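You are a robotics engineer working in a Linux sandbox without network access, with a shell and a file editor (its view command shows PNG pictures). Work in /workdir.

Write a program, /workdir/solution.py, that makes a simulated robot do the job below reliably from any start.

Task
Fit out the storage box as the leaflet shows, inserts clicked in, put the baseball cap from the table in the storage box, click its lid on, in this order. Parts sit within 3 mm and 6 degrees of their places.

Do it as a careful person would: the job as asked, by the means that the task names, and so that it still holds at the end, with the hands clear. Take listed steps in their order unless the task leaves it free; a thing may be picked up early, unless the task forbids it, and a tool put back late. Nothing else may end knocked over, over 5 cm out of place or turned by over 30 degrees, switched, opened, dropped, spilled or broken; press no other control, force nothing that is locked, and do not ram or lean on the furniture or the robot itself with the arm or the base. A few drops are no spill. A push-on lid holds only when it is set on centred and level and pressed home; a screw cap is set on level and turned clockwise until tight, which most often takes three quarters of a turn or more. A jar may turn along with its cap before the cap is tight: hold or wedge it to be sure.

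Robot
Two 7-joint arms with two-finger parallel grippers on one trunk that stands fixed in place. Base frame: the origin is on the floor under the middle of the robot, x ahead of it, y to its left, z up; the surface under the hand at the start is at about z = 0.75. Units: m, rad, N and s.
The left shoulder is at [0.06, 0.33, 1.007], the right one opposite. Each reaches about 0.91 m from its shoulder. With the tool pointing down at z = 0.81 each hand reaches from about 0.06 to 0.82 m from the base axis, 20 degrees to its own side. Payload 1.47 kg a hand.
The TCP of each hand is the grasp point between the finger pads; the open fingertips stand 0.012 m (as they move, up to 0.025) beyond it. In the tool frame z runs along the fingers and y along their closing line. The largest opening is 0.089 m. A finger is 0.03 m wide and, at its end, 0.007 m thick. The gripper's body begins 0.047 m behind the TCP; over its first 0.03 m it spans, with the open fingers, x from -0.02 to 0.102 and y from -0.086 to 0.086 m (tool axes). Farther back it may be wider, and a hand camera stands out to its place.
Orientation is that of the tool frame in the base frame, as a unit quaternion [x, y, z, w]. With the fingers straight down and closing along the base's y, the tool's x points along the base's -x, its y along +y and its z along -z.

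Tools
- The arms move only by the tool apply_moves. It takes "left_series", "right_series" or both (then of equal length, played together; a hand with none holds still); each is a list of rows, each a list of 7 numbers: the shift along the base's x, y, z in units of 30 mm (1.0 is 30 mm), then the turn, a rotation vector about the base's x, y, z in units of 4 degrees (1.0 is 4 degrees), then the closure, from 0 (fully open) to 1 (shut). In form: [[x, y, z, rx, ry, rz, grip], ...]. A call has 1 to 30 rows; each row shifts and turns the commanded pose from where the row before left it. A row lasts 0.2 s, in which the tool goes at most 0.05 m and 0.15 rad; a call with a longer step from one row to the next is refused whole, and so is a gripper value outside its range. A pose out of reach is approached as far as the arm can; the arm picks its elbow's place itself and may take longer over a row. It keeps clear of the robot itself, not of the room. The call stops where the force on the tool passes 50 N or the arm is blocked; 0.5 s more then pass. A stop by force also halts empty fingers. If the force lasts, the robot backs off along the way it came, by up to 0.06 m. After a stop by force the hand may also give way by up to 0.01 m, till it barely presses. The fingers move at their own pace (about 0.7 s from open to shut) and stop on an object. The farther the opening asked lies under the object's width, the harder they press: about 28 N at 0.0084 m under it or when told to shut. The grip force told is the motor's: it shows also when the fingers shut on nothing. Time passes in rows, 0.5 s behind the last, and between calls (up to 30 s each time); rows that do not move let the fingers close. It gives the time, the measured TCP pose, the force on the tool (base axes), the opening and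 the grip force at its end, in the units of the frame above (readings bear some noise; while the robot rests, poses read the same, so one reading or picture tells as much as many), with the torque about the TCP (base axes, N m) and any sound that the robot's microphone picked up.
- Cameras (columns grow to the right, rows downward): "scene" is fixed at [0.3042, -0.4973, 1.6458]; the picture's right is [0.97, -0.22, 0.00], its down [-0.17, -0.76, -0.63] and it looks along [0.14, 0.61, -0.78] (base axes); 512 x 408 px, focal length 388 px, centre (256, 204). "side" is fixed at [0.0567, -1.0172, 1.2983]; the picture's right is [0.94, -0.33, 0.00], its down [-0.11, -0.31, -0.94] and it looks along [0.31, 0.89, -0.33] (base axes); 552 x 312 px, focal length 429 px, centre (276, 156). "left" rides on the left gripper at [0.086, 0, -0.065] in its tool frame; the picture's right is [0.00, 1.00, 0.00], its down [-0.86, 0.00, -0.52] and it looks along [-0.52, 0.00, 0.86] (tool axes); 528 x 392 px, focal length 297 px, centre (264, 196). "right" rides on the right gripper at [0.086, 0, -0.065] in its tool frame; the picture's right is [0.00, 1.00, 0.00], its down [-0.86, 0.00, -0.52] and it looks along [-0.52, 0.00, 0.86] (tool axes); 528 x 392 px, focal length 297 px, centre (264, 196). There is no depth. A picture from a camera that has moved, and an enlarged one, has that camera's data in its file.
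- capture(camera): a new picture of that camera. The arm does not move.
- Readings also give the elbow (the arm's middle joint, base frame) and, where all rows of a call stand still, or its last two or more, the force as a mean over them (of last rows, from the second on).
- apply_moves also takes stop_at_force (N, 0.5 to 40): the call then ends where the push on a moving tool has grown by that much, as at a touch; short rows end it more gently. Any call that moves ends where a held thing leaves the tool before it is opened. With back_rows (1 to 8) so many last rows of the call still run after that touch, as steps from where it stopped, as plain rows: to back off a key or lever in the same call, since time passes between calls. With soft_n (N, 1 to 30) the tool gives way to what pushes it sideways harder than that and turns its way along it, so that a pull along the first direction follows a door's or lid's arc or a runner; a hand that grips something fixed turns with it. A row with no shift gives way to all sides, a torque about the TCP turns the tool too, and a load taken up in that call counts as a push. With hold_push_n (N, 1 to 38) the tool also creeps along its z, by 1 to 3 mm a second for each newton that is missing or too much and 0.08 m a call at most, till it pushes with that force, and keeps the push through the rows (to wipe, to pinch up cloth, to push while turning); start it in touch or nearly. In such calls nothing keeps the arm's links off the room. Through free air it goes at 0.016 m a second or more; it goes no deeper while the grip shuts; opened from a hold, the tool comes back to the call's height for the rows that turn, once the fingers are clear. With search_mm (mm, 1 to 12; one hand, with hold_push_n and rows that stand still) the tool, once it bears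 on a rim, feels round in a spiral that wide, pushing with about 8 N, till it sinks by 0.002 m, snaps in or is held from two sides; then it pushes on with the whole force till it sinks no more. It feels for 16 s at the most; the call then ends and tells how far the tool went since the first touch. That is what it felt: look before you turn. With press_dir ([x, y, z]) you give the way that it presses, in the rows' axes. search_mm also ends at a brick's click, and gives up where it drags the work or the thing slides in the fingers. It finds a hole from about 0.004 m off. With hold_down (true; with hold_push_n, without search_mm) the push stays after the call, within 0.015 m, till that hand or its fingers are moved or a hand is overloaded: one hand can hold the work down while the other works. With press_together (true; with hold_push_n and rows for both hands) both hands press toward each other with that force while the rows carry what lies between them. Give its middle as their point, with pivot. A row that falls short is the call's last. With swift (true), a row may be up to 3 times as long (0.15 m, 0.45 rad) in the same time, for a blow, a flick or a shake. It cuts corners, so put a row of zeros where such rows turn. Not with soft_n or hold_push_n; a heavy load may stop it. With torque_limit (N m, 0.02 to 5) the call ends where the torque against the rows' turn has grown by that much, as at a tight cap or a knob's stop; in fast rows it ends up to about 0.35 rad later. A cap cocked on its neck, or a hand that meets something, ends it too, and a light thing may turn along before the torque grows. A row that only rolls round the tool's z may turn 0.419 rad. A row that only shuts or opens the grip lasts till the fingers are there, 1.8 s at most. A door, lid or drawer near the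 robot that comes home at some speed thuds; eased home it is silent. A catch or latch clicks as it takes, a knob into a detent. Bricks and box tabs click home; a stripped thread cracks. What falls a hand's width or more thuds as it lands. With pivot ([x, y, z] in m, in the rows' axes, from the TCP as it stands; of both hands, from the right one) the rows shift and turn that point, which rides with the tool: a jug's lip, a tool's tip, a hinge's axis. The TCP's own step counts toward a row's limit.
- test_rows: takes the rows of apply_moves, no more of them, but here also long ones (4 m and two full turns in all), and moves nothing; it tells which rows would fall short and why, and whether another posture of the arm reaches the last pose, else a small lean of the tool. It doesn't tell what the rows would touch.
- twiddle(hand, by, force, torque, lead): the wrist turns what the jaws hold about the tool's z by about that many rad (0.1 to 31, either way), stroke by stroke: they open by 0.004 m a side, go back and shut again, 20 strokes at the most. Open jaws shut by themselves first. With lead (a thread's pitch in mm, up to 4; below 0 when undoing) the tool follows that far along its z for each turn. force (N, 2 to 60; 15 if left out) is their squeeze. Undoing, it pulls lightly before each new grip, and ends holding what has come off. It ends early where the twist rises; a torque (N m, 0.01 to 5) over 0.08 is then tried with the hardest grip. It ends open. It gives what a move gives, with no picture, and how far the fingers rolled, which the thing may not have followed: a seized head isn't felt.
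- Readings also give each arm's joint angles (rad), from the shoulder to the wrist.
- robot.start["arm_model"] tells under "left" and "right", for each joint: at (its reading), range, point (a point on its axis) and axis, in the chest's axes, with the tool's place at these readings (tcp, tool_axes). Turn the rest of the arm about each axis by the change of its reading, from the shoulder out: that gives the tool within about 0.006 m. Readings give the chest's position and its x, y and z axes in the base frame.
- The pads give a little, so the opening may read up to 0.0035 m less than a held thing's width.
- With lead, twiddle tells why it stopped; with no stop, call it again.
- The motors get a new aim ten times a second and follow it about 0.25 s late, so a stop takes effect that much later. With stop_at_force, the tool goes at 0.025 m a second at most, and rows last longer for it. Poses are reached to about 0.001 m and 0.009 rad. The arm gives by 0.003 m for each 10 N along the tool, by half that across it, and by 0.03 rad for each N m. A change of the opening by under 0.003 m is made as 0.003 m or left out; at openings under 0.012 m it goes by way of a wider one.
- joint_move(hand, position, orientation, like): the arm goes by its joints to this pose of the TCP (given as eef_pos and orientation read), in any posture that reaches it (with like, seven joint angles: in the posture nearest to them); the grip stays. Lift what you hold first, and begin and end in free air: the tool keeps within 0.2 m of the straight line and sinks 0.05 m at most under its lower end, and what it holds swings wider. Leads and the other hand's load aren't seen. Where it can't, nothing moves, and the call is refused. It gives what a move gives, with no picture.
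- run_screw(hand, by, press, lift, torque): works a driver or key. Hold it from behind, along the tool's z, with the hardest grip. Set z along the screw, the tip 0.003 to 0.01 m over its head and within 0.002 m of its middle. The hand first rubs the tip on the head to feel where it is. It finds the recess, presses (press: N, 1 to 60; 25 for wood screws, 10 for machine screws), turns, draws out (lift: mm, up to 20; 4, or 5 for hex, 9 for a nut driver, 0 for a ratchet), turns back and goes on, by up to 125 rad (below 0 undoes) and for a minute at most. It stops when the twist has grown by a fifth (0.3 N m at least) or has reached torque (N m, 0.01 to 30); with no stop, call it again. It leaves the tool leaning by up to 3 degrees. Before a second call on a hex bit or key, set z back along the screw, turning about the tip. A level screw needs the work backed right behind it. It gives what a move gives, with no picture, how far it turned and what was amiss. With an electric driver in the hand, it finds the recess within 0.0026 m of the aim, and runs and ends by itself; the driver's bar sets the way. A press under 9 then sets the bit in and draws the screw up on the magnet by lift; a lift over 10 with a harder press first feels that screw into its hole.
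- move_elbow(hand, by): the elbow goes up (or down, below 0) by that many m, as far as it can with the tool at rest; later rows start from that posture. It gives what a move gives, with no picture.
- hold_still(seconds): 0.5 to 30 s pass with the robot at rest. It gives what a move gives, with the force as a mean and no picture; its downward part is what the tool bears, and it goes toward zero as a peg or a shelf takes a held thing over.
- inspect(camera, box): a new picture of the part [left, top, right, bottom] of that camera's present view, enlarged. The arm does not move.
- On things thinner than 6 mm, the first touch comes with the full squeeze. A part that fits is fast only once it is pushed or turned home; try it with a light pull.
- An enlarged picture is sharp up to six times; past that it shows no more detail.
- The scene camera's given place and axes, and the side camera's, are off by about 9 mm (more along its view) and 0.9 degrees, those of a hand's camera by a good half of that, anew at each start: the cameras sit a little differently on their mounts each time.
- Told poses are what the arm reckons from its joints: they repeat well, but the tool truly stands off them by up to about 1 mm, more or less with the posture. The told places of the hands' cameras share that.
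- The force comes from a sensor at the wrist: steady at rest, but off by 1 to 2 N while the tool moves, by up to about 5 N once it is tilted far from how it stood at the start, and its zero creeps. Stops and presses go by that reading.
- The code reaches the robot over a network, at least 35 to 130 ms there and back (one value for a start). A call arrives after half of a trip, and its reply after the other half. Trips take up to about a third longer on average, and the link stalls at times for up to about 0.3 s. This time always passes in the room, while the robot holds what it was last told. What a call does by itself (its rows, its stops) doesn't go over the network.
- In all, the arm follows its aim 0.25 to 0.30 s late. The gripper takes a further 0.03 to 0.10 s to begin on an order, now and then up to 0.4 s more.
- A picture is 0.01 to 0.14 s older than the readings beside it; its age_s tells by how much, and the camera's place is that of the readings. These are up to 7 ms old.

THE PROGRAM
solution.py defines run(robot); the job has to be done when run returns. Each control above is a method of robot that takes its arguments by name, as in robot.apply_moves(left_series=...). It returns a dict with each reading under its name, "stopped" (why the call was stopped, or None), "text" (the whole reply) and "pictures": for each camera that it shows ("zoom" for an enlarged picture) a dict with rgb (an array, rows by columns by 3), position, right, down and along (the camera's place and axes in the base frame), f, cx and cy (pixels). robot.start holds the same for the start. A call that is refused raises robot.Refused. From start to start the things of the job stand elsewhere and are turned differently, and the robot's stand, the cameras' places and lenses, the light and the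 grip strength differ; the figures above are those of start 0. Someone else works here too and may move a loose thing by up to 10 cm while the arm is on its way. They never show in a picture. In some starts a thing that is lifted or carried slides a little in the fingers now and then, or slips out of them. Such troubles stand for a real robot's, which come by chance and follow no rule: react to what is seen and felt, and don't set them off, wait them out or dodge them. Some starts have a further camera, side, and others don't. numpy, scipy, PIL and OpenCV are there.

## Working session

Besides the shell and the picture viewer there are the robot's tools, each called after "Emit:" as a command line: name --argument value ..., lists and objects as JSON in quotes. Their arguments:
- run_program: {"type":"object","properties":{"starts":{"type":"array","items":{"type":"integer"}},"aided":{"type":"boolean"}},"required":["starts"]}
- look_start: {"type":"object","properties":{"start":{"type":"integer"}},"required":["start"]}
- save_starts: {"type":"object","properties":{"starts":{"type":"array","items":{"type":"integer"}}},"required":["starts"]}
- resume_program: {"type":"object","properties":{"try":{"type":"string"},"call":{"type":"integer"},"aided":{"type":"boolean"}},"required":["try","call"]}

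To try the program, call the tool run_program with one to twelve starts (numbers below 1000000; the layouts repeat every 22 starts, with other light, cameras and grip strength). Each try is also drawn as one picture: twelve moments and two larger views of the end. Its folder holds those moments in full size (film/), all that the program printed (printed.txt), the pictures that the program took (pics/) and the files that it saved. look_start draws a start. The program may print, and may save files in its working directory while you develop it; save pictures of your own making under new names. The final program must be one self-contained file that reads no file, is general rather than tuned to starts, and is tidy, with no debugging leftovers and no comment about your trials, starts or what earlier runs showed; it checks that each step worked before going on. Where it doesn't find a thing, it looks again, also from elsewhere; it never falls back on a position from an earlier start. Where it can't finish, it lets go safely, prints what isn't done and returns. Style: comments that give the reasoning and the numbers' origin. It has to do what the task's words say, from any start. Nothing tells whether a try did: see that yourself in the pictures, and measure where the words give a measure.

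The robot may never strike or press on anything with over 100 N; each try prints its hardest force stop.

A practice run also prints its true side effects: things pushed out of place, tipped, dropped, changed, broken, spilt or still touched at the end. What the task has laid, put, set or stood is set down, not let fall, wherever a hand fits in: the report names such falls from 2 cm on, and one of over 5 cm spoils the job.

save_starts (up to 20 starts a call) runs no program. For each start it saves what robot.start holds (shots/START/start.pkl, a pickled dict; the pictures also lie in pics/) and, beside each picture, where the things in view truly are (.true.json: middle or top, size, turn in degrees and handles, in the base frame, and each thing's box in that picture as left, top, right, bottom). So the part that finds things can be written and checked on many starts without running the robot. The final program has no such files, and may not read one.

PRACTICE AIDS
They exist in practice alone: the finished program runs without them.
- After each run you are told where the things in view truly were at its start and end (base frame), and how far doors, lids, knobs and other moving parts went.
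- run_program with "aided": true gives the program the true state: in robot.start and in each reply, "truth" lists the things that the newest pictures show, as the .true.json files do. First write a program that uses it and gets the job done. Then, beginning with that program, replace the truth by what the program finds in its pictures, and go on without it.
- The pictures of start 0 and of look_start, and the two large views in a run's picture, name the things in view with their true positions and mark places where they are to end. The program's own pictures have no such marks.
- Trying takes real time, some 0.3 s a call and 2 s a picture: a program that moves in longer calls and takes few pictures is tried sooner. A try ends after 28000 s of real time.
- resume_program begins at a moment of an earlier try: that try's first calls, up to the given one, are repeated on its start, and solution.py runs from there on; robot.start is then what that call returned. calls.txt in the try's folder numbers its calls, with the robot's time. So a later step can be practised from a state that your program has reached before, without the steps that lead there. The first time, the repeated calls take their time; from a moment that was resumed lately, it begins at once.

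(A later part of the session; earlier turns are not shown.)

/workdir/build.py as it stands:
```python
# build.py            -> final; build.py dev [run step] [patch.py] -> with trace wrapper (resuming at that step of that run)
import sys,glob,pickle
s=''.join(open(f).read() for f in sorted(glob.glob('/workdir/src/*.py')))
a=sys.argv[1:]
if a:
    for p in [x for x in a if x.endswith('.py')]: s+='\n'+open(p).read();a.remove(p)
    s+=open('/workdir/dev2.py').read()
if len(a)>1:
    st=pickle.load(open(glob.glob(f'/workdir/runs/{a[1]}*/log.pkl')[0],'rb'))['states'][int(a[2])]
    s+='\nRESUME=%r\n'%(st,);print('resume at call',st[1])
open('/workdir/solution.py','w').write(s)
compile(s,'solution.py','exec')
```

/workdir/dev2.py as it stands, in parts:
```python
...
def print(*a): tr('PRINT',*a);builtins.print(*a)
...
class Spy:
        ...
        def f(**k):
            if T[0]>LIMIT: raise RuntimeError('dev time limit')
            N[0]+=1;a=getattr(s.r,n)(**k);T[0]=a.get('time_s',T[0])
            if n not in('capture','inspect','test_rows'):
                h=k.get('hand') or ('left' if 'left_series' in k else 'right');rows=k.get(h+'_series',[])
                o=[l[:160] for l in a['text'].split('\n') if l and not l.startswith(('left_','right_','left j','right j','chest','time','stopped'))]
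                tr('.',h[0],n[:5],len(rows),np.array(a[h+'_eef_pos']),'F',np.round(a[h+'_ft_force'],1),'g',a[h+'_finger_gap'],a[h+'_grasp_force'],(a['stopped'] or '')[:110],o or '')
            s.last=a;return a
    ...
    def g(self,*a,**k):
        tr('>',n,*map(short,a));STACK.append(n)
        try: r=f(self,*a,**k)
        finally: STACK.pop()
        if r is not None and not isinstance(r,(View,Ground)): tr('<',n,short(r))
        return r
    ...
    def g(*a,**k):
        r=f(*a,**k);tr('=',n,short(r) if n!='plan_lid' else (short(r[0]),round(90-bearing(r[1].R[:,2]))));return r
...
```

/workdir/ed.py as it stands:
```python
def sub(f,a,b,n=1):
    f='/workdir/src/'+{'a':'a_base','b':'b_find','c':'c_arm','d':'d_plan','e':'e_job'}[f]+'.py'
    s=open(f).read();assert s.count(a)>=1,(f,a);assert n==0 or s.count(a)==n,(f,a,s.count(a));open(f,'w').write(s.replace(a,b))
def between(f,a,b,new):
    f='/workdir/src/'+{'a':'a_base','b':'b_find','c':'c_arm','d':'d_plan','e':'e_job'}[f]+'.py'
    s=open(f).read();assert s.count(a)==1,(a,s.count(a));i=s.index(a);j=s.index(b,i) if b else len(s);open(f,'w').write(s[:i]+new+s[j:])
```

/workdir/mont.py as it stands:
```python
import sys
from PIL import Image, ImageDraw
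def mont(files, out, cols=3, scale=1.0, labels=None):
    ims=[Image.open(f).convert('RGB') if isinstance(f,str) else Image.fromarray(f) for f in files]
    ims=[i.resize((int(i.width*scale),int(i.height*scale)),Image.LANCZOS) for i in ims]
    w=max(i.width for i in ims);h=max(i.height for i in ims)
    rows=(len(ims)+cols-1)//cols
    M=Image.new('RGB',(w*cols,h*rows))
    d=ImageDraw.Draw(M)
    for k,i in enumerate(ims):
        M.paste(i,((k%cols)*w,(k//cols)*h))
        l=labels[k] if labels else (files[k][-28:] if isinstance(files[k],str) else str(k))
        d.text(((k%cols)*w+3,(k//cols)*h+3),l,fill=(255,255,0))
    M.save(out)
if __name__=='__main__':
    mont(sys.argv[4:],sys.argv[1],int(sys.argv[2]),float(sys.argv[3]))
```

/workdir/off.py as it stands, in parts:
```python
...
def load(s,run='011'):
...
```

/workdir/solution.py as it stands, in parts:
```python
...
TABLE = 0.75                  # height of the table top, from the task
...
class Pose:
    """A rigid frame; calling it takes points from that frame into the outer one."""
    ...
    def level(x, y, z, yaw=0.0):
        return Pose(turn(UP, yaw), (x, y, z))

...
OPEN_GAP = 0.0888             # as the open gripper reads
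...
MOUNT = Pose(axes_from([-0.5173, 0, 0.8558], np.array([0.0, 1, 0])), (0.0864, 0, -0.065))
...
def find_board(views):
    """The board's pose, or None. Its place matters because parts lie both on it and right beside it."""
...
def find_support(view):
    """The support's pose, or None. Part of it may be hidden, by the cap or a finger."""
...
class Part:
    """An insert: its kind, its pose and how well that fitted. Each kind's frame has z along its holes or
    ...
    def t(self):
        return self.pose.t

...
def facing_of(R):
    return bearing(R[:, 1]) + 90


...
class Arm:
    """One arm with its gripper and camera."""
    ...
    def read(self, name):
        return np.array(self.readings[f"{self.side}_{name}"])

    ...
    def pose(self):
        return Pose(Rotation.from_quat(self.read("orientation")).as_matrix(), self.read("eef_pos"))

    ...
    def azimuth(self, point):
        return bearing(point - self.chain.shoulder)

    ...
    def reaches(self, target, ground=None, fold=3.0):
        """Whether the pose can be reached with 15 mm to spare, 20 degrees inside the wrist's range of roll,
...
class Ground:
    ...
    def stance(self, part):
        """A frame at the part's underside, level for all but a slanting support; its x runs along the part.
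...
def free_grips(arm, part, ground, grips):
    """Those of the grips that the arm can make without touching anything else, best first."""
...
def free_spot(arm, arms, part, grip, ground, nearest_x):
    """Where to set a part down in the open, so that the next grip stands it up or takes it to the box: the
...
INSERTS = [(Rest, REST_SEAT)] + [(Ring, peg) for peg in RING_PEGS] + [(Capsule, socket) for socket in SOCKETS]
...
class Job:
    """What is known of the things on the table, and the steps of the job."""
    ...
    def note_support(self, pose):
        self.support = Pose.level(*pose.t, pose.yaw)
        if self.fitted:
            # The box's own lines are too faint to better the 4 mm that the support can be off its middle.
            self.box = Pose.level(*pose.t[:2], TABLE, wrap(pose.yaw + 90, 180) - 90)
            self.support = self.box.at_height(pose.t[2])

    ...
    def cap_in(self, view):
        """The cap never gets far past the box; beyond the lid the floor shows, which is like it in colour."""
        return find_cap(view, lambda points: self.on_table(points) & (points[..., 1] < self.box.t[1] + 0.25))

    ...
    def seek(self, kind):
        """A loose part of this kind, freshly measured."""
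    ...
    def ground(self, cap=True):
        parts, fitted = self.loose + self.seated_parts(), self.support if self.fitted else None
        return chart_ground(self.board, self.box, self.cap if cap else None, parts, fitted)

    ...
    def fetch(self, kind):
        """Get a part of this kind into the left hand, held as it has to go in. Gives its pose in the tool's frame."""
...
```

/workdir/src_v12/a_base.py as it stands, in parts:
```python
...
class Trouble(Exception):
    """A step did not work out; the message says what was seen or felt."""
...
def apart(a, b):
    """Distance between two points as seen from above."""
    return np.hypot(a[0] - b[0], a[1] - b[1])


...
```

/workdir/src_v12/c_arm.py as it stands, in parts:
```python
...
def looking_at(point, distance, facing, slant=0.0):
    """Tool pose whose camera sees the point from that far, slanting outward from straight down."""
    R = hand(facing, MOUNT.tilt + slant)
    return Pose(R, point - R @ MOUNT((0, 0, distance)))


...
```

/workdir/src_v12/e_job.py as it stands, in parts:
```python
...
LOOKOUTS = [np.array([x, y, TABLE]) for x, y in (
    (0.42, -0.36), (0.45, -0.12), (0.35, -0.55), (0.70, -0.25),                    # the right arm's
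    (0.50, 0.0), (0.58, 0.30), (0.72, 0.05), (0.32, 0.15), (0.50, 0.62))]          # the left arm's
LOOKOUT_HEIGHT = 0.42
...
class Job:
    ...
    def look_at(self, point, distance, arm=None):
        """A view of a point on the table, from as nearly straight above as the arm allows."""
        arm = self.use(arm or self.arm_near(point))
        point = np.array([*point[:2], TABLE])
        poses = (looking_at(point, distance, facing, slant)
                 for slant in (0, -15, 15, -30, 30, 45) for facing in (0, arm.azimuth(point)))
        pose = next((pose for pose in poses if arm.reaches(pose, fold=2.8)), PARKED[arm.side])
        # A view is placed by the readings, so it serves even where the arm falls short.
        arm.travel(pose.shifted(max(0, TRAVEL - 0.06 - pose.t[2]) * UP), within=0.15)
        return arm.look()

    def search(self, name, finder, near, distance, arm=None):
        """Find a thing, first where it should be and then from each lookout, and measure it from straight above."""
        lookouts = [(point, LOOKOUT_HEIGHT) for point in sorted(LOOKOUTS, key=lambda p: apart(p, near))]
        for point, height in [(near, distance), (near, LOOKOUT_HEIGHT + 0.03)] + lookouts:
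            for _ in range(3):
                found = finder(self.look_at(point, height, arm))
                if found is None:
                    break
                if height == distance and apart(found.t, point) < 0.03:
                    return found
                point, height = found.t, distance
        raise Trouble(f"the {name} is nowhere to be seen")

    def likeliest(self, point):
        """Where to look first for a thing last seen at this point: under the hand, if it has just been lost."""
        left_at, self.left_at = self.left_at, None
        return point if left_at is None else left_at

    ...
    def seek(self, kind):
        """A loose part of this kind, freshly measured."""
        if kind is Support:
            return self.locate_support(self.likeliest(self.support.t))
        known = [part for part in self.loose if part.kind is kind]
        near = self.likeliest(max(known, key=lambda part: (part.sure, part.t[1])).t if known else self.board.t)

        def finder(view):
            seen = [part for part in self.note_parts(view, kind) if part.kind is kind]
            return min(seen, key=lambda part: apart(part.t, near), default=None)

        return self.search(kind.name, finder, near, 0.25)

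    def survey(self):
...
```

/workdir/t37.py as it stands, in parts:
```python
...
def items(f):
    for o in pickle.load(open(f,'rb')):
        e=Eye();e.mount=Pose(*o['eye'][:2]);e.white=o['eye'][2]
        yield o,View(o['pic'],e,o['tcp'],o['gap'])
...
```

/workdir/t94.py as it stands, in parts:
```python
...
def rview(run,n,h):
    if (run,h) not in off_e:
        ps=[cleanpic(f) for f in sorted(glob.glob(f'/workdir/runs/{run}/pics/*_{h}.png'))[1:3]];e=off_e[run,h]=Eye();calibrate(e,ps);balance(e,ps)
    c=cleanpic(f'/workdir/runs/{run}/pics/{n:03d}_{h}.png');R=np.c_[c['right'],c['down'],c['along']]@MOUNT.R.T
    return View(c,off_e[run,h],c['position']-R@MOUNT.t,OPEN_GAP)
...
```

View /tmp/a.png

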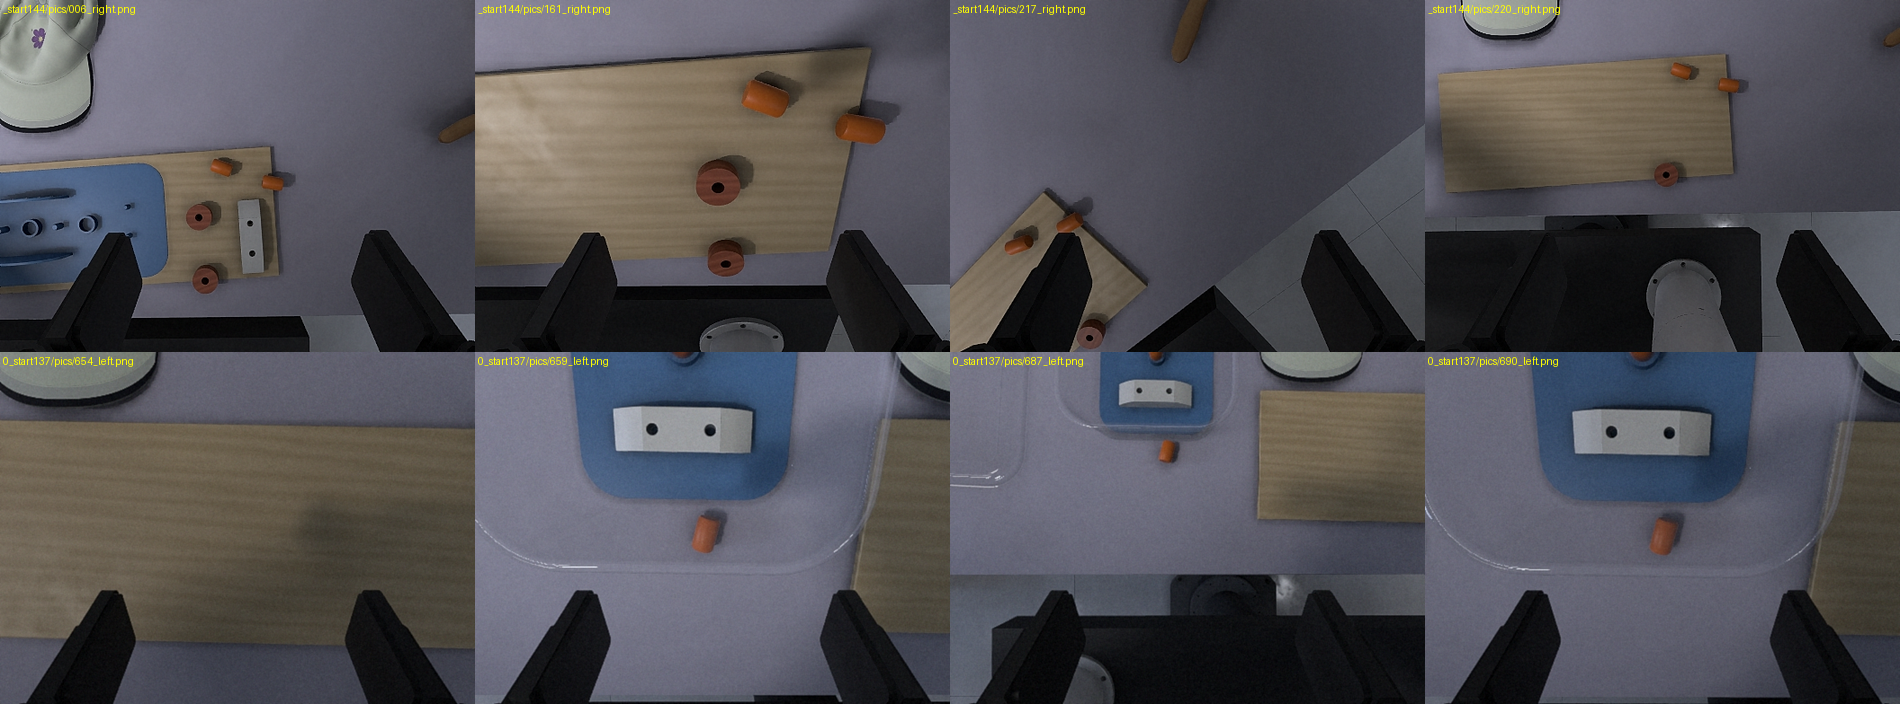

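Emit:
save_starts --starts '[137,144]'

```text
shots/137: start.pkl, pics/000_scene.true.json, pics/000_right.true.json, pics/000_left.true.json, pics/000_side.true.json
shots/144: start.pkl, pics/000_scene.true.json, pics/000_right.true.json, pics/000_left.true.json, pics/000_side.true.json
```

```bash
cd /workdir; cat > p96.py <<'E'
from ed import *
sub('e','''        """A view of a point on the table, from as nearly straight above as the arm allows."""
''','''        """A view of a point on the table, from as nearly straight above as the arm allows. Close to its own foot
        the arm can't fold enough, and looks from farther off."""
''')
sub('e','''        poses = (looking_at(point, distance, facing, slant)
''','''        poses = (looking_at(point, distance + farther, facing, slant) for farther in (0, 0.05, 0.10, 0.20)
''')
between('e','    def search(self','    def likeliest','''    def search(self, name, finder, near, distance, arm=None, roughly=False):
        """Find a thing, first where it should be and then from each lookout, and measure it from straight above.
        A close view may fail, as through the box's wall, which pales the colours. If a rough place will do,
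        it is then taken from the lookout that has the thing nearest under it."""
        lookouts = [(point, LOOKOUT_HEIGHT) for point in sorted(LOOKOUTS, key=lambda p: apart(p, near))]
        sightings = []
        for point, height in [(near, distance), (near, LOOKOUT_HEIGHT + 0.03)] + lookouts:
            for _ in range(3):
                found = finder(self.look_at(point, height, arm))
                if found is None:
                    break
                if height == distance and apart(found.t, point) < 0.03:
                    return found
                sightings.append((apart(found.t, point), point, height, self.arm))
                point, height = found.t, distance
        for _, *lookout in sorted(sightings, key=lambda sighting: sighting[0]) if roughly else ():
            found = finder(self.look_at(*lookout))
            if found:
                return found
        raise Trouble(f"the {name} is nowhere to be seen")

''')
sub('e','''        return self.search(kind.name, finder, near, 0.25)
''','''        # It is measured again when the hand is over it.
        return self.search(kind.name, finder, near, 0.25, roughly=True)
''')
E
python3 p96.py; sed -n 1,358p src/d_plan.py
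```

```text
# ---------------------------------------------------------------- planning grips

@lru_cache(None)
def hand_points(gap):
    """Points all over the fingers, the gripper, its camera and the wrist, in the tool frame. The sizes are
    from the robot's description and from pictures."""
    linkage = np.interp(gap, [0.004, 0.040, OPEN_GAP], [0.0586, 0.073, 0.086])
    body = np.array([[[-0.016, -linkage, -0.075], [0.016, linkage, -0.040]],
                     [[-0.037, -0.060, -0.160], [0.037, 0.060, -0.060]],
                     [[-0.057, -0.025, -0.135], [-0.037, 0.025, -0.100]],         # the box on its back
                     [[0.068, -0.018, -0.160], [0.104, 0.018, -0.047]],           # the camera on its stalk
                     [[-0.055, -0.055, -0.300], [0.055, 0.055, -0.160]]])
    grids = [np.meshgrid(*(np.linspace(a, b, int((b - a) / step) + 2) for a, b in zip(*block)))
             for blocks, step in ((finger_blocks(gap), 0.008), (body, 0.02)) for block in blocks]
    return np.concatenate([np.stack(grid, -1).reshape(-1, 3) for grid in grids])


class Ground:
    """Heights on a grid over the table: of the floor that parts may lie on, and of all that stands on it.
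    What clears them where it ends up also clears them on its way straight down."""
    CELL, CORNER, SHAPE = 0.002, np.array([0.0, -0.8]), (900, 560)
    MARGINS = (0.002, 0.005, 0.010, 0.020, 0.040)

    def __init__(self):
        self.floor = np.full(self.SHAPE, TABLE, np.float32)
        self.top = self.floor.copy()
        self.widened = {}

    def cells(self, points):
        cells = np.round((np.asarray(points)[..., :2] - self.CORNER) / self.CELL).astype(np.int32)
        return np.clip(cells, 0, np.array(self.SHAPE[::-1], np.int32) - 1)

    def cover(self, points):
        return cv2.fillConvexPoly(np.zeros(self.SHAPE, np.uint8), cv2.convexHull(self.cells(points)), 1) > 0

    def stand(self, points, top=None):
        """Enter a convex thing, as high all over as its highest point."""
        cover = self.cover(points)
        self.top[cover] = np.maximum(self.top[cover], points[:, 2].max() if top is None else top)

    def hollow(self, points):
        """Enter a level surface in place of whatever stood there before."""
        self.top[self.cover(points)] = points[:, 2].mean()

    def lay(self, points):
        """Enter a level surface that parts may lie on."""
        self.hollow(points)
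        self.floor[self.cover(points)] = points[:, 2].mean()

    def floor_at(self, points):
        return self.floor[tuple(self.cells(points).T[::-1])]

    def in_box(self, points):
        return (self.floor_at(points) == np.float32(TABLE + BOX_FLOOR + PLATE)).any()

    def bears_flat(self, part):
        """Whether a part surely lies level. A picture tells the rest's tilt to 3 degrees and the others' only to 7,
        but mostly a tilt comes from lying half on the board, or on something in the box."""
        tilt = abs(wrap(part.pose.tilt, 180))
        if self.in_box(part.t):
            return part.kind is Rest and tilt < 3
        return self.floor_at(part.corners).max() <= self.floor_at(part.t) and tilt < (6 if part.kind is Rest else 14)

    def depth(self, points, margin):
        """How far the points would have to rise to clear everything within a margin sideways."""
        if margin not in self.widened:
            size = 2 * round(margin / self.CELL) + 1
            self.widened[margin] = cv2.dilate(self.top, cv2.getStructuringElement(cv2.MORPH_ELLIPSE, (size, size)))
        return (self.widened[margin][tuple(self.cells(points).T[::-1])] - points[:, 2]).max()

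    def buried(self, points):
        """How many of the points lie inside something."""
        return (self.top[tuple(self.cells(points).T[::-1])] > points[:, 2]).sum()

    def room(self, points):
        """The widest of the margins by which the points stay clear of everything sideways; 0 if none."""
        return max(takewhile(lambda margin: self.depth(points, margin) < -0.0005, self.MARGINS), default=0.0)

    def over(self, poses, points):
        """A path through the poses' places, raised till the tool's points pass 2 cm over and beside everything.
        It stays as low as that allows, so that what slips out has no great way to fall."""
        heights = np.array([pose.t[2] + self.depth(pose(points), 0.020) + 0.020 for pose in poses])
        heights[[0, -1]] = np.maximum(heights[[0, -1]], [poses[0].t[2], poses[-1].t[2]])
        # The arm cuts corners, so it climbs a step early, and by 25 mm a step at most.
        steps = np.abs(np.subtract.outer(*[np.arange(len(poses))] * 2))
        heights = (heights - 0.025 * np.maximum(steps - 1, 0)).max(axis=1)
        climb = np.arange(poses[0].t[2], heights[0] - 1e-4, 0.02)
        return [pose.at_height(z) for pose, z in zip(poses[:1] * len(climb) + poses, np.r_[climb, heights])]

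    def stance(self, part):
        """A frame at the part's underside, level for all but a slanting support; its x runs along the part.
        The floor's height is surer than a picture's, unless the part is clearly propped up."""
        if part.kind is Support and part.pose.tilt > 6:
            return part.pose
        floor, underside = self.floor_at(part.pose.t), part.pose.t[2] - part.height / 2
        return Pose.level(*part.pose.t[:2], floor if underside < floor + 0.003 else underside, part.yaw)


def chart_ground(board, box, cap, parts, fitted):
    """The ground with these things on it; `fitted` is the support's pose once it is in the box."""
    ground = Ground()
    ground.lay(board(BOARD_OUTLINE[0]))
    # The leaflet leans behind the box. It is given a wide berth, since it is not measured.
    ground.stand(box.t + np.array([[x, y, 0.4] for x in (0.24, 0.6) for y in (-0.17, 0.3)]))
    # The box is 224 by 358 mm over its rim, and 188 by 322 mm on its floor.
    ground.stand(box(BOX_OUTLINE))
    for inset, z in ((0.0, 0.075), (0.0035, 0.050), (0.007, 0.027)):          # its walls taper
        ground.hollow(box(rounded_rectangle(0.105 - inset, 0.172 - inset, 0.040, z)[0]))
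    ground.lay(box(rounded_rectangle(0.094, 0.161, 0.040, BOX_FLOOR + PLATE)[0]))
    if fitted is not None:
        for rib, k in product(RIBS, range(14)):
            ground.stand(fitted(np.r_[rib[k:k + 2] - [0.002, 0, 0], rib[k:k + 2] + [0.002, 0, 0]]))
        for centre in SOCKETS:
            ground.stand(fitted(circle(0.0137, SOCKET_TOP, centre)[0]))
        for centre in RING_PEGS + [(x, REST_SEAT[1]) for x in (-0.022, 0.022)]:
            ground.stand(fitted(circle(0.005, 0.0165, centre)[0]))
    if cap is not None:
        ground.stand(cap.outline, TABLE + 0.06)       # its folds stand up to 55 mm
    for part in parts:
        ground.stand(part.corners)
    return ground


class Grip:
    """One way to take a part, in the frame of its stance. The fingers' lowest corner is `clear` above the
    underside, the middle of their tips `ahead` of the point `at`. They come down `spare` wider than needed
    and `short` of their place, and go the rest of the way level.
    seats: the part can go into the box like this. put: the hand's axes for setting it down, facing x.
    cost: ranks the grips; 1 is as bad as 8 mm of room round the hand, or as a wrist rolled by 120 degrees."""

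    def __init__(self, part, facing, lean, clear, ahead=0.0, at=(0, 0), width=None, spare=0.016, short=0.0,
                 seats=False, put=None, cost=0.0):
        self.short, self.seats, self.cost = short, seats, cost + (spare < 0.01) + 100 * short
        self.put = hand(0, lean) if put is None else put
        self.width = round(width or part.kind.width, 3)
        self.opening = self.width + spare
        R = hand(facing, lean)
        lowest = (block_corners(finger_blocks(self.width)) @ R[2]).min()
        reach = ahead - tip_depth(self.width) * np.sin(np.radians(lean))
        self.tool = Pose(R, reach * heading(facing) + [*at, clear - lowest])
        self.lowered = self.tool.shifted(-short * heading(facing))
        if part.kind is Support:
            inside = Pose()
        else:
            inside = Pose(turn(UP, facing) if seats else turn(UP, -part.yaw) @ part.pose.R, part.height / 2 * UP)
        self.held = self.tool.inverse() * inside


def proper_grips(part, flat):
    """The ways of taking a part that seat it or turn it. The leans that seat it keep the camera and the
    gripper's back off the box's walls: 15 degrees across the box, 25 along it. A quarter turn about the
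    closing line raises the end that the hand faces; leaning back by more than 25 degrees would put the
    camera on the table, forward by more than 65 the gripper's back."""
    kind, all_round = part.kind, range(0, 360, 15)
    for spare in (0.016, 0.008):
        grip = partial(Grip, part, spare=spare)
        if kind is Support:
            # By a rib, where its arch is high. The wrist can't roll to face the robot, so in the box the
            # hand faces the ribs' end.
            for x, y, lean in product((-RIB_X, RIB_X), (0.040, 0.025, 0.055), (0, 15)):
                yield grip(90, lean, 0.018, at=(x, y), seats=True, cost=40 * abs(y - 0.04) + lean / 50)
        elif part.lying and kind is Rest:
            # Set down rolled by more than 30 degrees, it topples onto its underside.
            for facing in (0, 180):
                way = np.sign(np.cross(heading(part.yaw + facing), part.pose.R[:, 2])[2])
                yield grip(facing, 0, 0.020, width=2 * Rest.middle, put=turn([way, 0, 0], 42) @ hand(0))
        elif part.lying:
            for facing in (0,) if part.sure else (0, 180):
                yield grip(facing, -25, *((0.002, 0.003) if kind is Capsule else (0.008, 0.008)), put=hand(0, 65))
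        elif part.upside_down and kind is Rest:
            # Held near one end and stood on the other, it keeps the hand high enough to turn it past upright.
            for facing in (0, 180):
                yield grip(facing, -25, 0.003, 0.035, put=hand(0, 85))
        elif part.upside_down and kind is Ring:
            for facing in all_round:
                yield grip(facing, -25, 0.0015, put=hand(0, 65))
        elif part.upside_down:
            # Set down tilted by 50 degrees or more it falls on its side, and which way its top then points is known.
            for facing, lean in product(all_round, (25, 35)):
                yield grip(facing, lean, 0.013, 0.005, put=hand(0, -25), cost=(35 - lean) / 20)
        elif flat and kind is Rest:
            # The higher grip gets the fingers over the board's edge.
            for facing, clear in product((0, 180), (0.003, 0.0095)):
                yield grip(facing, 15, clear, seats=True, cost=200 * clear)
        elif flat:
            # A capsule's lower 13 mm stay free for the socket, which is 9.4 mm deep.
            for facing in all_round:
                yield grip(facing, 25, *((0.013, 0.005) if kind is Capsule else (0.0015, 0.006)), seats=True)


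def rough_grips(part, _):
    """Many more ways, good only for getting a part into the open. Gripped askew, it turns as the fingers shut."""
    kind, leans, spares = part.kind, (-25, -10, 0, 10, 25, 40, 55), (0.016, 0.008)
    if kind is Support:
        for x, y, facing, lean, clear, spare in product((-RIB_X, RIB_X), (0.040, 0.025, 0.055), (90, -90), (0, 15, -15),
                                                        (0.018, 0.030), (*spares, 0.005)):
            cost = 40 * abs(y - 0.04) + abs(lean) / 50 + 100 * clear
            yield Grip(part, facing, lean, clear, at=(x, y), spare=spare, cost=cost)
        return
    breadth = 2 * kind.middle if kind is Rest and part.lying else kind.width
    between = 0.030 if kind is Rest else 2 * kind.middle          # its length, as far as a finger is wide
    offsets = (0, -0.025, 0.025) if kind is Rest else (0, -0.007, 0.007)
    # The tips have to pass a lying cylinder's axis.
    shares = (0.12, 0.35) if part.lying and kind is not Rest else (0.12, 0.35, 0.6)
    for facing in (0, 15, -15, 180, 165, -165) if kind is Rest else range(0, 360, 15):
        along, across = np.abs(heading(facing)[:2]) if part.lying or kind is Rest else (1, 0)
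        # A rest that has caught on a peg would turn the whole box with it, so askew is the last choice there.
        askew = across * (along + 0.5) * (15 if kind is Rest else 2)
        if kind is not Rest and not part.lying:
            # Pinched along its slope, a propped-up ring springs out of the fingers like a pip.
            askew = 20 * abs(heading(facing + 90) @ part.pose.R[:, 2])
        # Coming down short gets the fingers under the box's flared wall from outside.
        for lean, offset, share, spare, short in product(leans, offsets, shares, spares, (0, 0.025)):
            middle = lean / 4 * MM                # leaning, the pads' middle lies this far behind their tips
            for ahead in {middle + offset, min(0, middle) + min(0, offset)}:
                cost = askew + 5 * share + abs(lean - 15) / 40 + 150 * abs(ahead - middle)
                yield Grip(part, facing, lean, share * part.height, ahead, width=breadth * along + between * across,
                           spare=spare, short=short, cost=cost)


def free_grips(arm, part, ground, grips):
    """Those of the grips that the arm can make without touching anything else, best first."""
    stance, rated = ground.stance(part), []
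    for grip in grips(part, ground.bears_flat(part)):
        tool = stance * grip.lowered
        if not (grip.short and ground.in_box(part.t)):
            room = ground.room(tool(np.r_[hand_points(grip.opening), hand_points(grip.width)]))
            if room:
                rated.append((grip.cost + 0.008 / room + abs(arm.roll(tool)) / 120, grip, tool))
    for _, grip, tool in sorted(rated, key=lambda r: r[0]):
        if arm.reaches(tool, ground) and arm.reaches(tool.at_height(TRAVEL)):
            yield grip


def free_drag(arm, part, ground):
    """Where no grip fits, the shut fingertips may still get onto a part and draw it to where one does.
    Gives the point to touch, the tool's axes and the shift, or None."""
    stance = ground.stance(part)
    core = part.kind.corners * (1 - 0.003 / part.kind.corners.max(axis=0))          # what it only grazes will guide it
    body = part.pose(np.r_[core, 0.7 * core, 0.4 * core]) * [1, 1, 0] + (stance.t[2] + 0.004) * UP
    points = [stance((x, 0, part.height)) for x in ((0, -0.02, 0.02) if part.kind is Rest else (0,))]
    ways = [heading(direction) for direction in range(0, 360, 30)]

    def passes(tool, by):
        swept = np.concatenate([tool(hand_points(0)) + share * by for share in (0, 0.5, 1)])
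        return ground.room(swept) and arm.reaches(tool, ground)

    for distance in (0.01, 0.02, 0.03, 0.045, 0.06, 0.08, 0.10, 0.125, 0.15, 0.18):
        # It may be touching something now, but must not be drawn into more.
        ways = [way for way in ways if ground.buried(body + distance * way) <= ground.buried(body)]
        for way in ways:
            by = distance * way
            if ground.buried(body + by):
                continue
            hands = (hand(facing, lean) for lean in (0, 15, 30, 45) for facing in range(0, 360, 30))
            touch = next(((point, R) for R in hands for point in points if passes(tips_on(point, R, 0), by)), None)
            if touch and any(free_grips(arm, Part(part.kind, part.pose.shifted(by)), ground, rough_grips)):
                return *touch, by + 0.005 * way
    return None


def settled(part, floor):
    """How a part that is let go in its pose comes to rest on a floor."""
    axis = part.pose.R[:, 2]
    if part.lying:
        R = axes_from(axis * [1, 1, 0], np.cross(axis, UP))
    else:
        R = axes_from(np.sign(axis[2]) * UP, part.pose.R[:, 0])
    return Part(part.kind, Pose(R, (*part.t[:2], floor + part.height / 2)), sure=part.sure)


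def free_spot(arm, arms, part, grip, ground, nearest_x):
    """Where to set a part down in the open, so that the next grip stands it up or takes it to the box: the
    tool's pose and the part as it will lie there, or None. The spots lie where both arms (left first) reach."""
    kind, rated = part.kind, []
    for x, y, roll in product(np.arange(nearest_x, 0.62, 0.03), np.arange(-0.21, 0.22, 0.03),
                              range(-150, 151, 15 if kind is Support else 50)):
        R = turn(UP, arm.azimuth(np.array([x, y, 0])) + roll) @ grip.put @ grip.held.R
        corners = kind.corners @ R.T
        footprint = np.concatenate([share * corners for share in np.linspace(0, 1, 6)]) * [1, 1, 0] + [x, y, 0]
        floors = ground.floor_at(np.r_[footprint, corners + 0.012 * unit(corners) + [x, y, 0]])
        # Small parts need a level floor; the support may lie over the board's edge.
        if kind is not Support and np.ptp(floors) > 0.001 or ground.in_box(footprint):
            continue
        room = ground.room(footprint + (floors.max() + 0.002) * UP)
        if room > 0.005:
            pose = Pose(R, (x, y, floors.max() - corners[:, 2].min()))
            rated.append((0.04 / room + 8 * np.hypot(x - 0.47, y) + abs(roll) / 120, pose, floors.max()))
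    for _, pose, floor in sorted(rated, key=lambda r: r[0])[:300]:
        tool, after = pose * grip.held.inverse(), settled(Part(kind, pose, sure=part.sure), floor)
        if ground.room(tool(hand_points(grip.opening))) > 0.002 and arm.reaches(tool, ground):
            if any(any(free_grips(other, after, ground, proper_grips)) for other in arms[:1 + after.lying]):
                return tool, after
    return None


# The lid has no handle and is wider than the jaws. It is pinched flat at its near left corner, where
# that stands out over the table's edge. It is hollow and would droop between flat pads. With its skirt
# behind the pads, which end 42 mm from the tips, the lower finger curls up into the hollow and holds it
# within 10 degrees of level, and it can't slide out.
LID_PINCH, LID_GAP = 0.051, 0.012
LID_CARRY = TABLE + 0.23      # its far corner, 0.38 m out, clears the rim even if it droops by twice as much
LID_SEAT = 0.093              # its lower edge above the table when it lies on the box
# That hold only lets go downward, so the lid is laid on the long rims with the pinched end standing out
# by the finger's length, and slid home along them.
LID_OUT = 0.066
LID_LAID = Pose.level(0, -LID_OUT, LID_SEAT)
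SIDEWAYS = np.array([-1.3, 1.1, 0.05, 1.15, 1.4, 1.7, -0.7])      # the left arm's posture for a level hand there


def lid_grip(angle):
    """The tool in the lid's frame, its fingers level and turned that far to the right from the lid's length."""
    half_x, half_y, radius = LID_SIZE
    along = heading(90 - angle)
    corner = np.array([radius - half_x, radius - half_y, LID_TOP / 2])
    return Pose(np.c_[np.cross(UP, along), UP, along], corner + (LID_PINCH - radius - tip_depth(LID_GAP)) * along)


def plan_lid(arm, lid, box, edge, nearest_x):
    """Where to slide the lid, and the grip on it, so that the arm is neither stretched at the table's edge
    nor folded up at the box. Nearer than nearest_x it would stand out over the table's near edge as well,
    and tip; farther than the box it would come near the leaflet."""
    rated = []
    if abs(wrap(lid.yaw + 90)) > 8:
        lid = Pose.level(*lid.t, -90)
    slides = [x - lid.t[0] for x in [lid.t[0], *np.arange(nearest_x, box.t[0], 0.03)] if x > nearest_x - 0.01]
    for angle, slide in product(range(15, 76, 5), slides):
        grip = lid_grip(angle)
        # All of the hand that is lower than the table's top has to stay 8 mm off its edge.
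        low = (lid * grip)(hand_points(0.045))
        outward = edge + 0.008 - low[low[:, 2] < TABLE + 0.004, 1].min()
        place = lid.shifted([slide, max(outward, min(0, edge - 0.04 - lid.t[1])), 0])
        if place.t[1] > edge - 0.035:            # it would tip off
            continue
        pick, put = place * grip, box * LID_LAID * grip
        back = -pick.R[:, 2]
        if apart(put((0, 0, -0.25)), arm.chain.shoulder) < 0.205:          # the wrist would meet the upper arm
            continue
        # The arm has to get through these poses, with that much reach to spare at the table's edge.
        for spare in (0.035, 0.015):
            out = spare * heading(arm.azimuth(pick((0, 0, -0.25))))
            postures = [SIDEWAYS]
            for pose in (pick.shifted(out), pick.shifted(0.06 * back + out), pick.shifted((LID_CARRY - TABLE) * UP),
                         put, put.shifted(-0.066 * put.R[:, 2])):
                postures.append(arm.chain.solve(pose, postures[-1]))
                if postures[-1] is None:
                    break
            else:
                folded = max(0, postures[-1][3] - 2.7)
                rated.append((8 * folded + abs(angle - 35) / 40 + 10 * abs(slide) + 0.02 / spare, place, grip))
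                break
    if not rated:
        raise Trouble("the arm can't both take the lid where it lies and reach the box with it")
    return min(rated, key=lambda r: r[0])[1:]
```

```bash
cd /workdir; cat > t95.py <<'E'
# the clean build's fetch() on recorded pictures: each look gives the recorded view nearest to the hand's pose
import off,pickle,glob,sys,time,t94
exec(compile(open('solution.py').read(),'solution.py','exec'))
np.set_printoptions(precision=3,suppress=True)
def mk(s):
    class Rb:
        class Refused(Exception): pass
        start=pickle.load(open(f'shots/{s}/start.pkl','rb'))
        def __init__(s): s.r={k:v for k,v in s.start.items() if k!='pictures'};s.r['stopped']=None;s.r['text']=''
        def out(s): return dict(s.r)
        def joint_move(s,hand,position,orientation,like): s.r[hand+'_eef_pos']=position;s.r[hand+'_orientation']=orientation;return s.out()
        def test_rows(s,**k): return {'text':'every row is in reach'}
        def apply_moves(s,stop_at_force=None,**k):
            (n,rows),=k.items();h=n[:-7]
            for r in rows:
                s.r[h+'_eef_pos']=np.add(s.r[h+'_eef_pos'],np.multiply(r[:3],.03));s.r[h+'_orientation']=(Rotation.from_rotvec(np.radians(np.multiply(r[3:6],4)))*Rotation.from_quat(s.r[h+'_orientation'])).as_quat()
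            s.r[h+'_finger_gap']=max(.006,(1-r[6])*OPEN_GAP);s.r[h+'_grasp_force']=20*(r[6]>.6)
            return s.out()
    return Rb()
def setup(s,first,boxn,nseat):
    run=f'050_start{s}';V={h:[(int(f.split('/')[-1].split('_')[0])) for f in glob.glob(f'runs/{run}/pics/*_{h}.png')] for h in('left','right')}
    V={h:[(n,t94.rview(run,n,h)) for n in L if n>=first] for h,L in V.items()}
    def look(a):
        n,v=min(V[a.side],key=lambda x:np.linalg.norm(x[1].tool.t-a.pose.t));d=np.linalg.norm(v.tool.t-a.pose.t)
        print('  look',a.side,(a.pose*MOUNT).t,'->',n,'%.0f mm'%(d*1e3));return v
    Arm.look=look
    j=Job(mk(s));j.fitted=True;j.note_support(find_support(t94.rview(run,boxn,'left')));j.seated=list(INSERTS[:nseat])
    j.board=find_board([t94.rview(run,n,'right') for n in sorted(int(f.split('/')[-1].split('_')[0]) for f in glob.glob(f'runs/{run}/pics/*_right.png'))[1:3]])
    j.cap=next(filter(None,(j.cap_in(v) for n,v in V['left'])))
    return j
def plan(j,part):
    j.loose=[p for p in j.loose if p is not part];g=j.ground();t=time.time()
    print(' part',part.t,'lying',part.lying,'yaw %.0f'%part.yaw,'tilt %.0f'%part.pose.tilt,'loose',[(p.kind.name[-4:],p.t) for p in j.loose])
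    for grips,arm in product((proper_grips,rough_grips),(j.left,j.right)):
        G=list(islice(free_grips(arm,part,g,grips),4));o=[]
        for gr in G[:2]:
            sp=free_spot(arm,[j.left,j.right],part,gr,g,j.board.t[0]-.06);tl=g.stance(part)*gr.tool;o.append((round(facing_of(tl.R)),round(180-tl.tilt),gr.short,gr.seats,sp and sp[1].t))
        print('  ',grips.__name__,arm.side,len(G),o)
    print('   %.1f s'%(time.time()-t))
if __name__=='__main__':
    j=setup(144,200,267,2);j.arm=j.right;j.loose=[Part(Ring,Pose.level(.266,-.303,.766))];p=j.seek(Ring);plan(j,p)
    j=setup(137,650,706,4);j.loose=[Part(Capsule,Pose.level(.43,-.2,.766))];p=j.seek(Capsule);plan(j,p)
E
python3 build.py; python3 lint.py; python3 t95.py
```

```text
unused {'x', 'run'}
unused attrs set()
unknown attrs {'test_rows', 'Refused', 'joint_move', 'start', 'apply_moves', 'capture'}
  look right [ 0.416 -0.303  1.01 ] -> 227 146 mm
 part [ 0.265 -0.302  0.76 ] lying False yaw 0 tilt 1 loose [('sule', array([ 0.41 , -0.406,  0.758])), ('sule', array([ 0.435, -0.329,  0.758]))]
   proper_grips left 4 [(-75, 25, 0.0, True, array([ 0.415, -0.03 ,  0.766])), (-60, 25, 0.0, True, array([ 0.415, -0.03 ,  0.766]))]
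   proper_grips right 4 [(105, 25, 0.0, True, array([0.415, 0.   , 0.766])), (270, 25, 0.0, True, array([0.415, 0.   , 0.766]))]
   rough_grips left 4 [(-60, 10, 0, False, array([0.415, 0.   , 0.766])), (-75, 10, 0, False, array([0.415, 0.   , 0.766]))]
   rough_grips right 4 [(-30, 10, 0, False, array([ 0.415, -0.03 ,  0.766])), (-30, 10, 0, False, array([ 0.415, -0.03 ,  0.766]))]
   22.0 s
  look left [ 0.43 -0.2   1.  ] -> 654 2 mm
  look left [ 0.43 -0.2   1.2 ] -> 656 2 mm
  look left [0.504 0.176 0.991] -> 659 0 mm
  look left [ 0.45 -0.12  1.17] -> 733 1 mm
  look left [0.504 0.18  0.991] -> 736 2 mm
  look right [ 0.42 -0.36  1.17] -> 847 1 mm
  look right [0.5  0.   1.17] -> 676 1 mm
  look right [ 0.7  -0.25  1.17] -> 679 1 mm
  look right [ 0.35 -0.55  1.17] -> 752 1 mm
  look left [0.32 0.15 1.17] -> 790 1 mm
  look left [0.506 0.182 0.991] -> 690 1 mm
  look left [0.72 0.05 1.17] -> 797 1 mm
  look left [0.58 0.3  1.17] -> 800 1 mm
  look left [0.5  0.62 1.17] -> 815 1 mm
  look left [0.32 0.15 1.17] -> 790 1 mm
 part [0.441 0.182 0.759] lying True yaw 166 tilt 92 loose []
   proper_grips left 0 []
   proper_grips right 0 []
   rough_grips left 4 [(1, 25, 0.025, False, array([ 0.464, -0.03 ,  0.768])), (-14, 25, 0.025, False, array([ 0.464, -0.03 ,  0.768]))]
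   rough_grips right 4 [(1, 25, 0.025, False, array([0.464, 0.   , 0.768])), (1, 25, 0.025, False, array([0.464, 0.   , 0.768]))]
   7.5 s
```

```bash
cd /workdir; cat > t96.py <<'E'
from t95 import *
from multiprocessing import Pool
j=Job(mk(144))
def best(a):
    side,x,y=a;arm=getattr(j,side);p=np.array([x,y,TABLE])
    for k,f in enumerate((0,.05,.1,.2)):
        if any(arm.reaches(looking_at(p,.25+f,fa,sl),fold=2.8) for sl in (0,-15,15,-30,30,45) for fa in (0,arm.azimuth(p))): return str(k)
    return 'X'
if __name__=='__main__':
  with Pool(2) as P:
    for side,ys in(('right',np.arange(-.6,.11,.05)),('left',np.arange(-.25,.61,.05))):
        print(side,'y from %.2f'%ys[0])
        for x in (.2,.23,.26,.3,.35,.5,.7,.8): print(' %.2f'%x,''.join(P.map(best,[(side,x,y) for y in ys])))
E
timeout 200 python3 t96.py; python3 build.py; python3 lint.py; grep -c TRACE solution.py; awk 'length>120' solution.py | wc -l; rm -rf src_v13; cp -r src src_v13
```

```text
right y from -0.60
 0.20 001122211000000
 0.23 000111111000000
 0.26 000011110000000
 0.30 000000000000000
 0.35 000000000000000
 0.50 000000000000000
 0.70 000000000000000
 0.80 000000000000000
left y from -0.25
 0.20 000000000112221100
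 0.23 000000000111111000
 0.26 000000000011110000
 0.30 000000000000000000
 0.35 000000000000000000
 0.50 000000000000000000
 0.70 000000000000000000
 0.80 000000000000000000
unused {'x', 'run'}
unused attrs set()
unknown attrs {'test_rows', 'apply_moves', 'joint_move', 'capture', 'start', 'Refused'}
0
0
```

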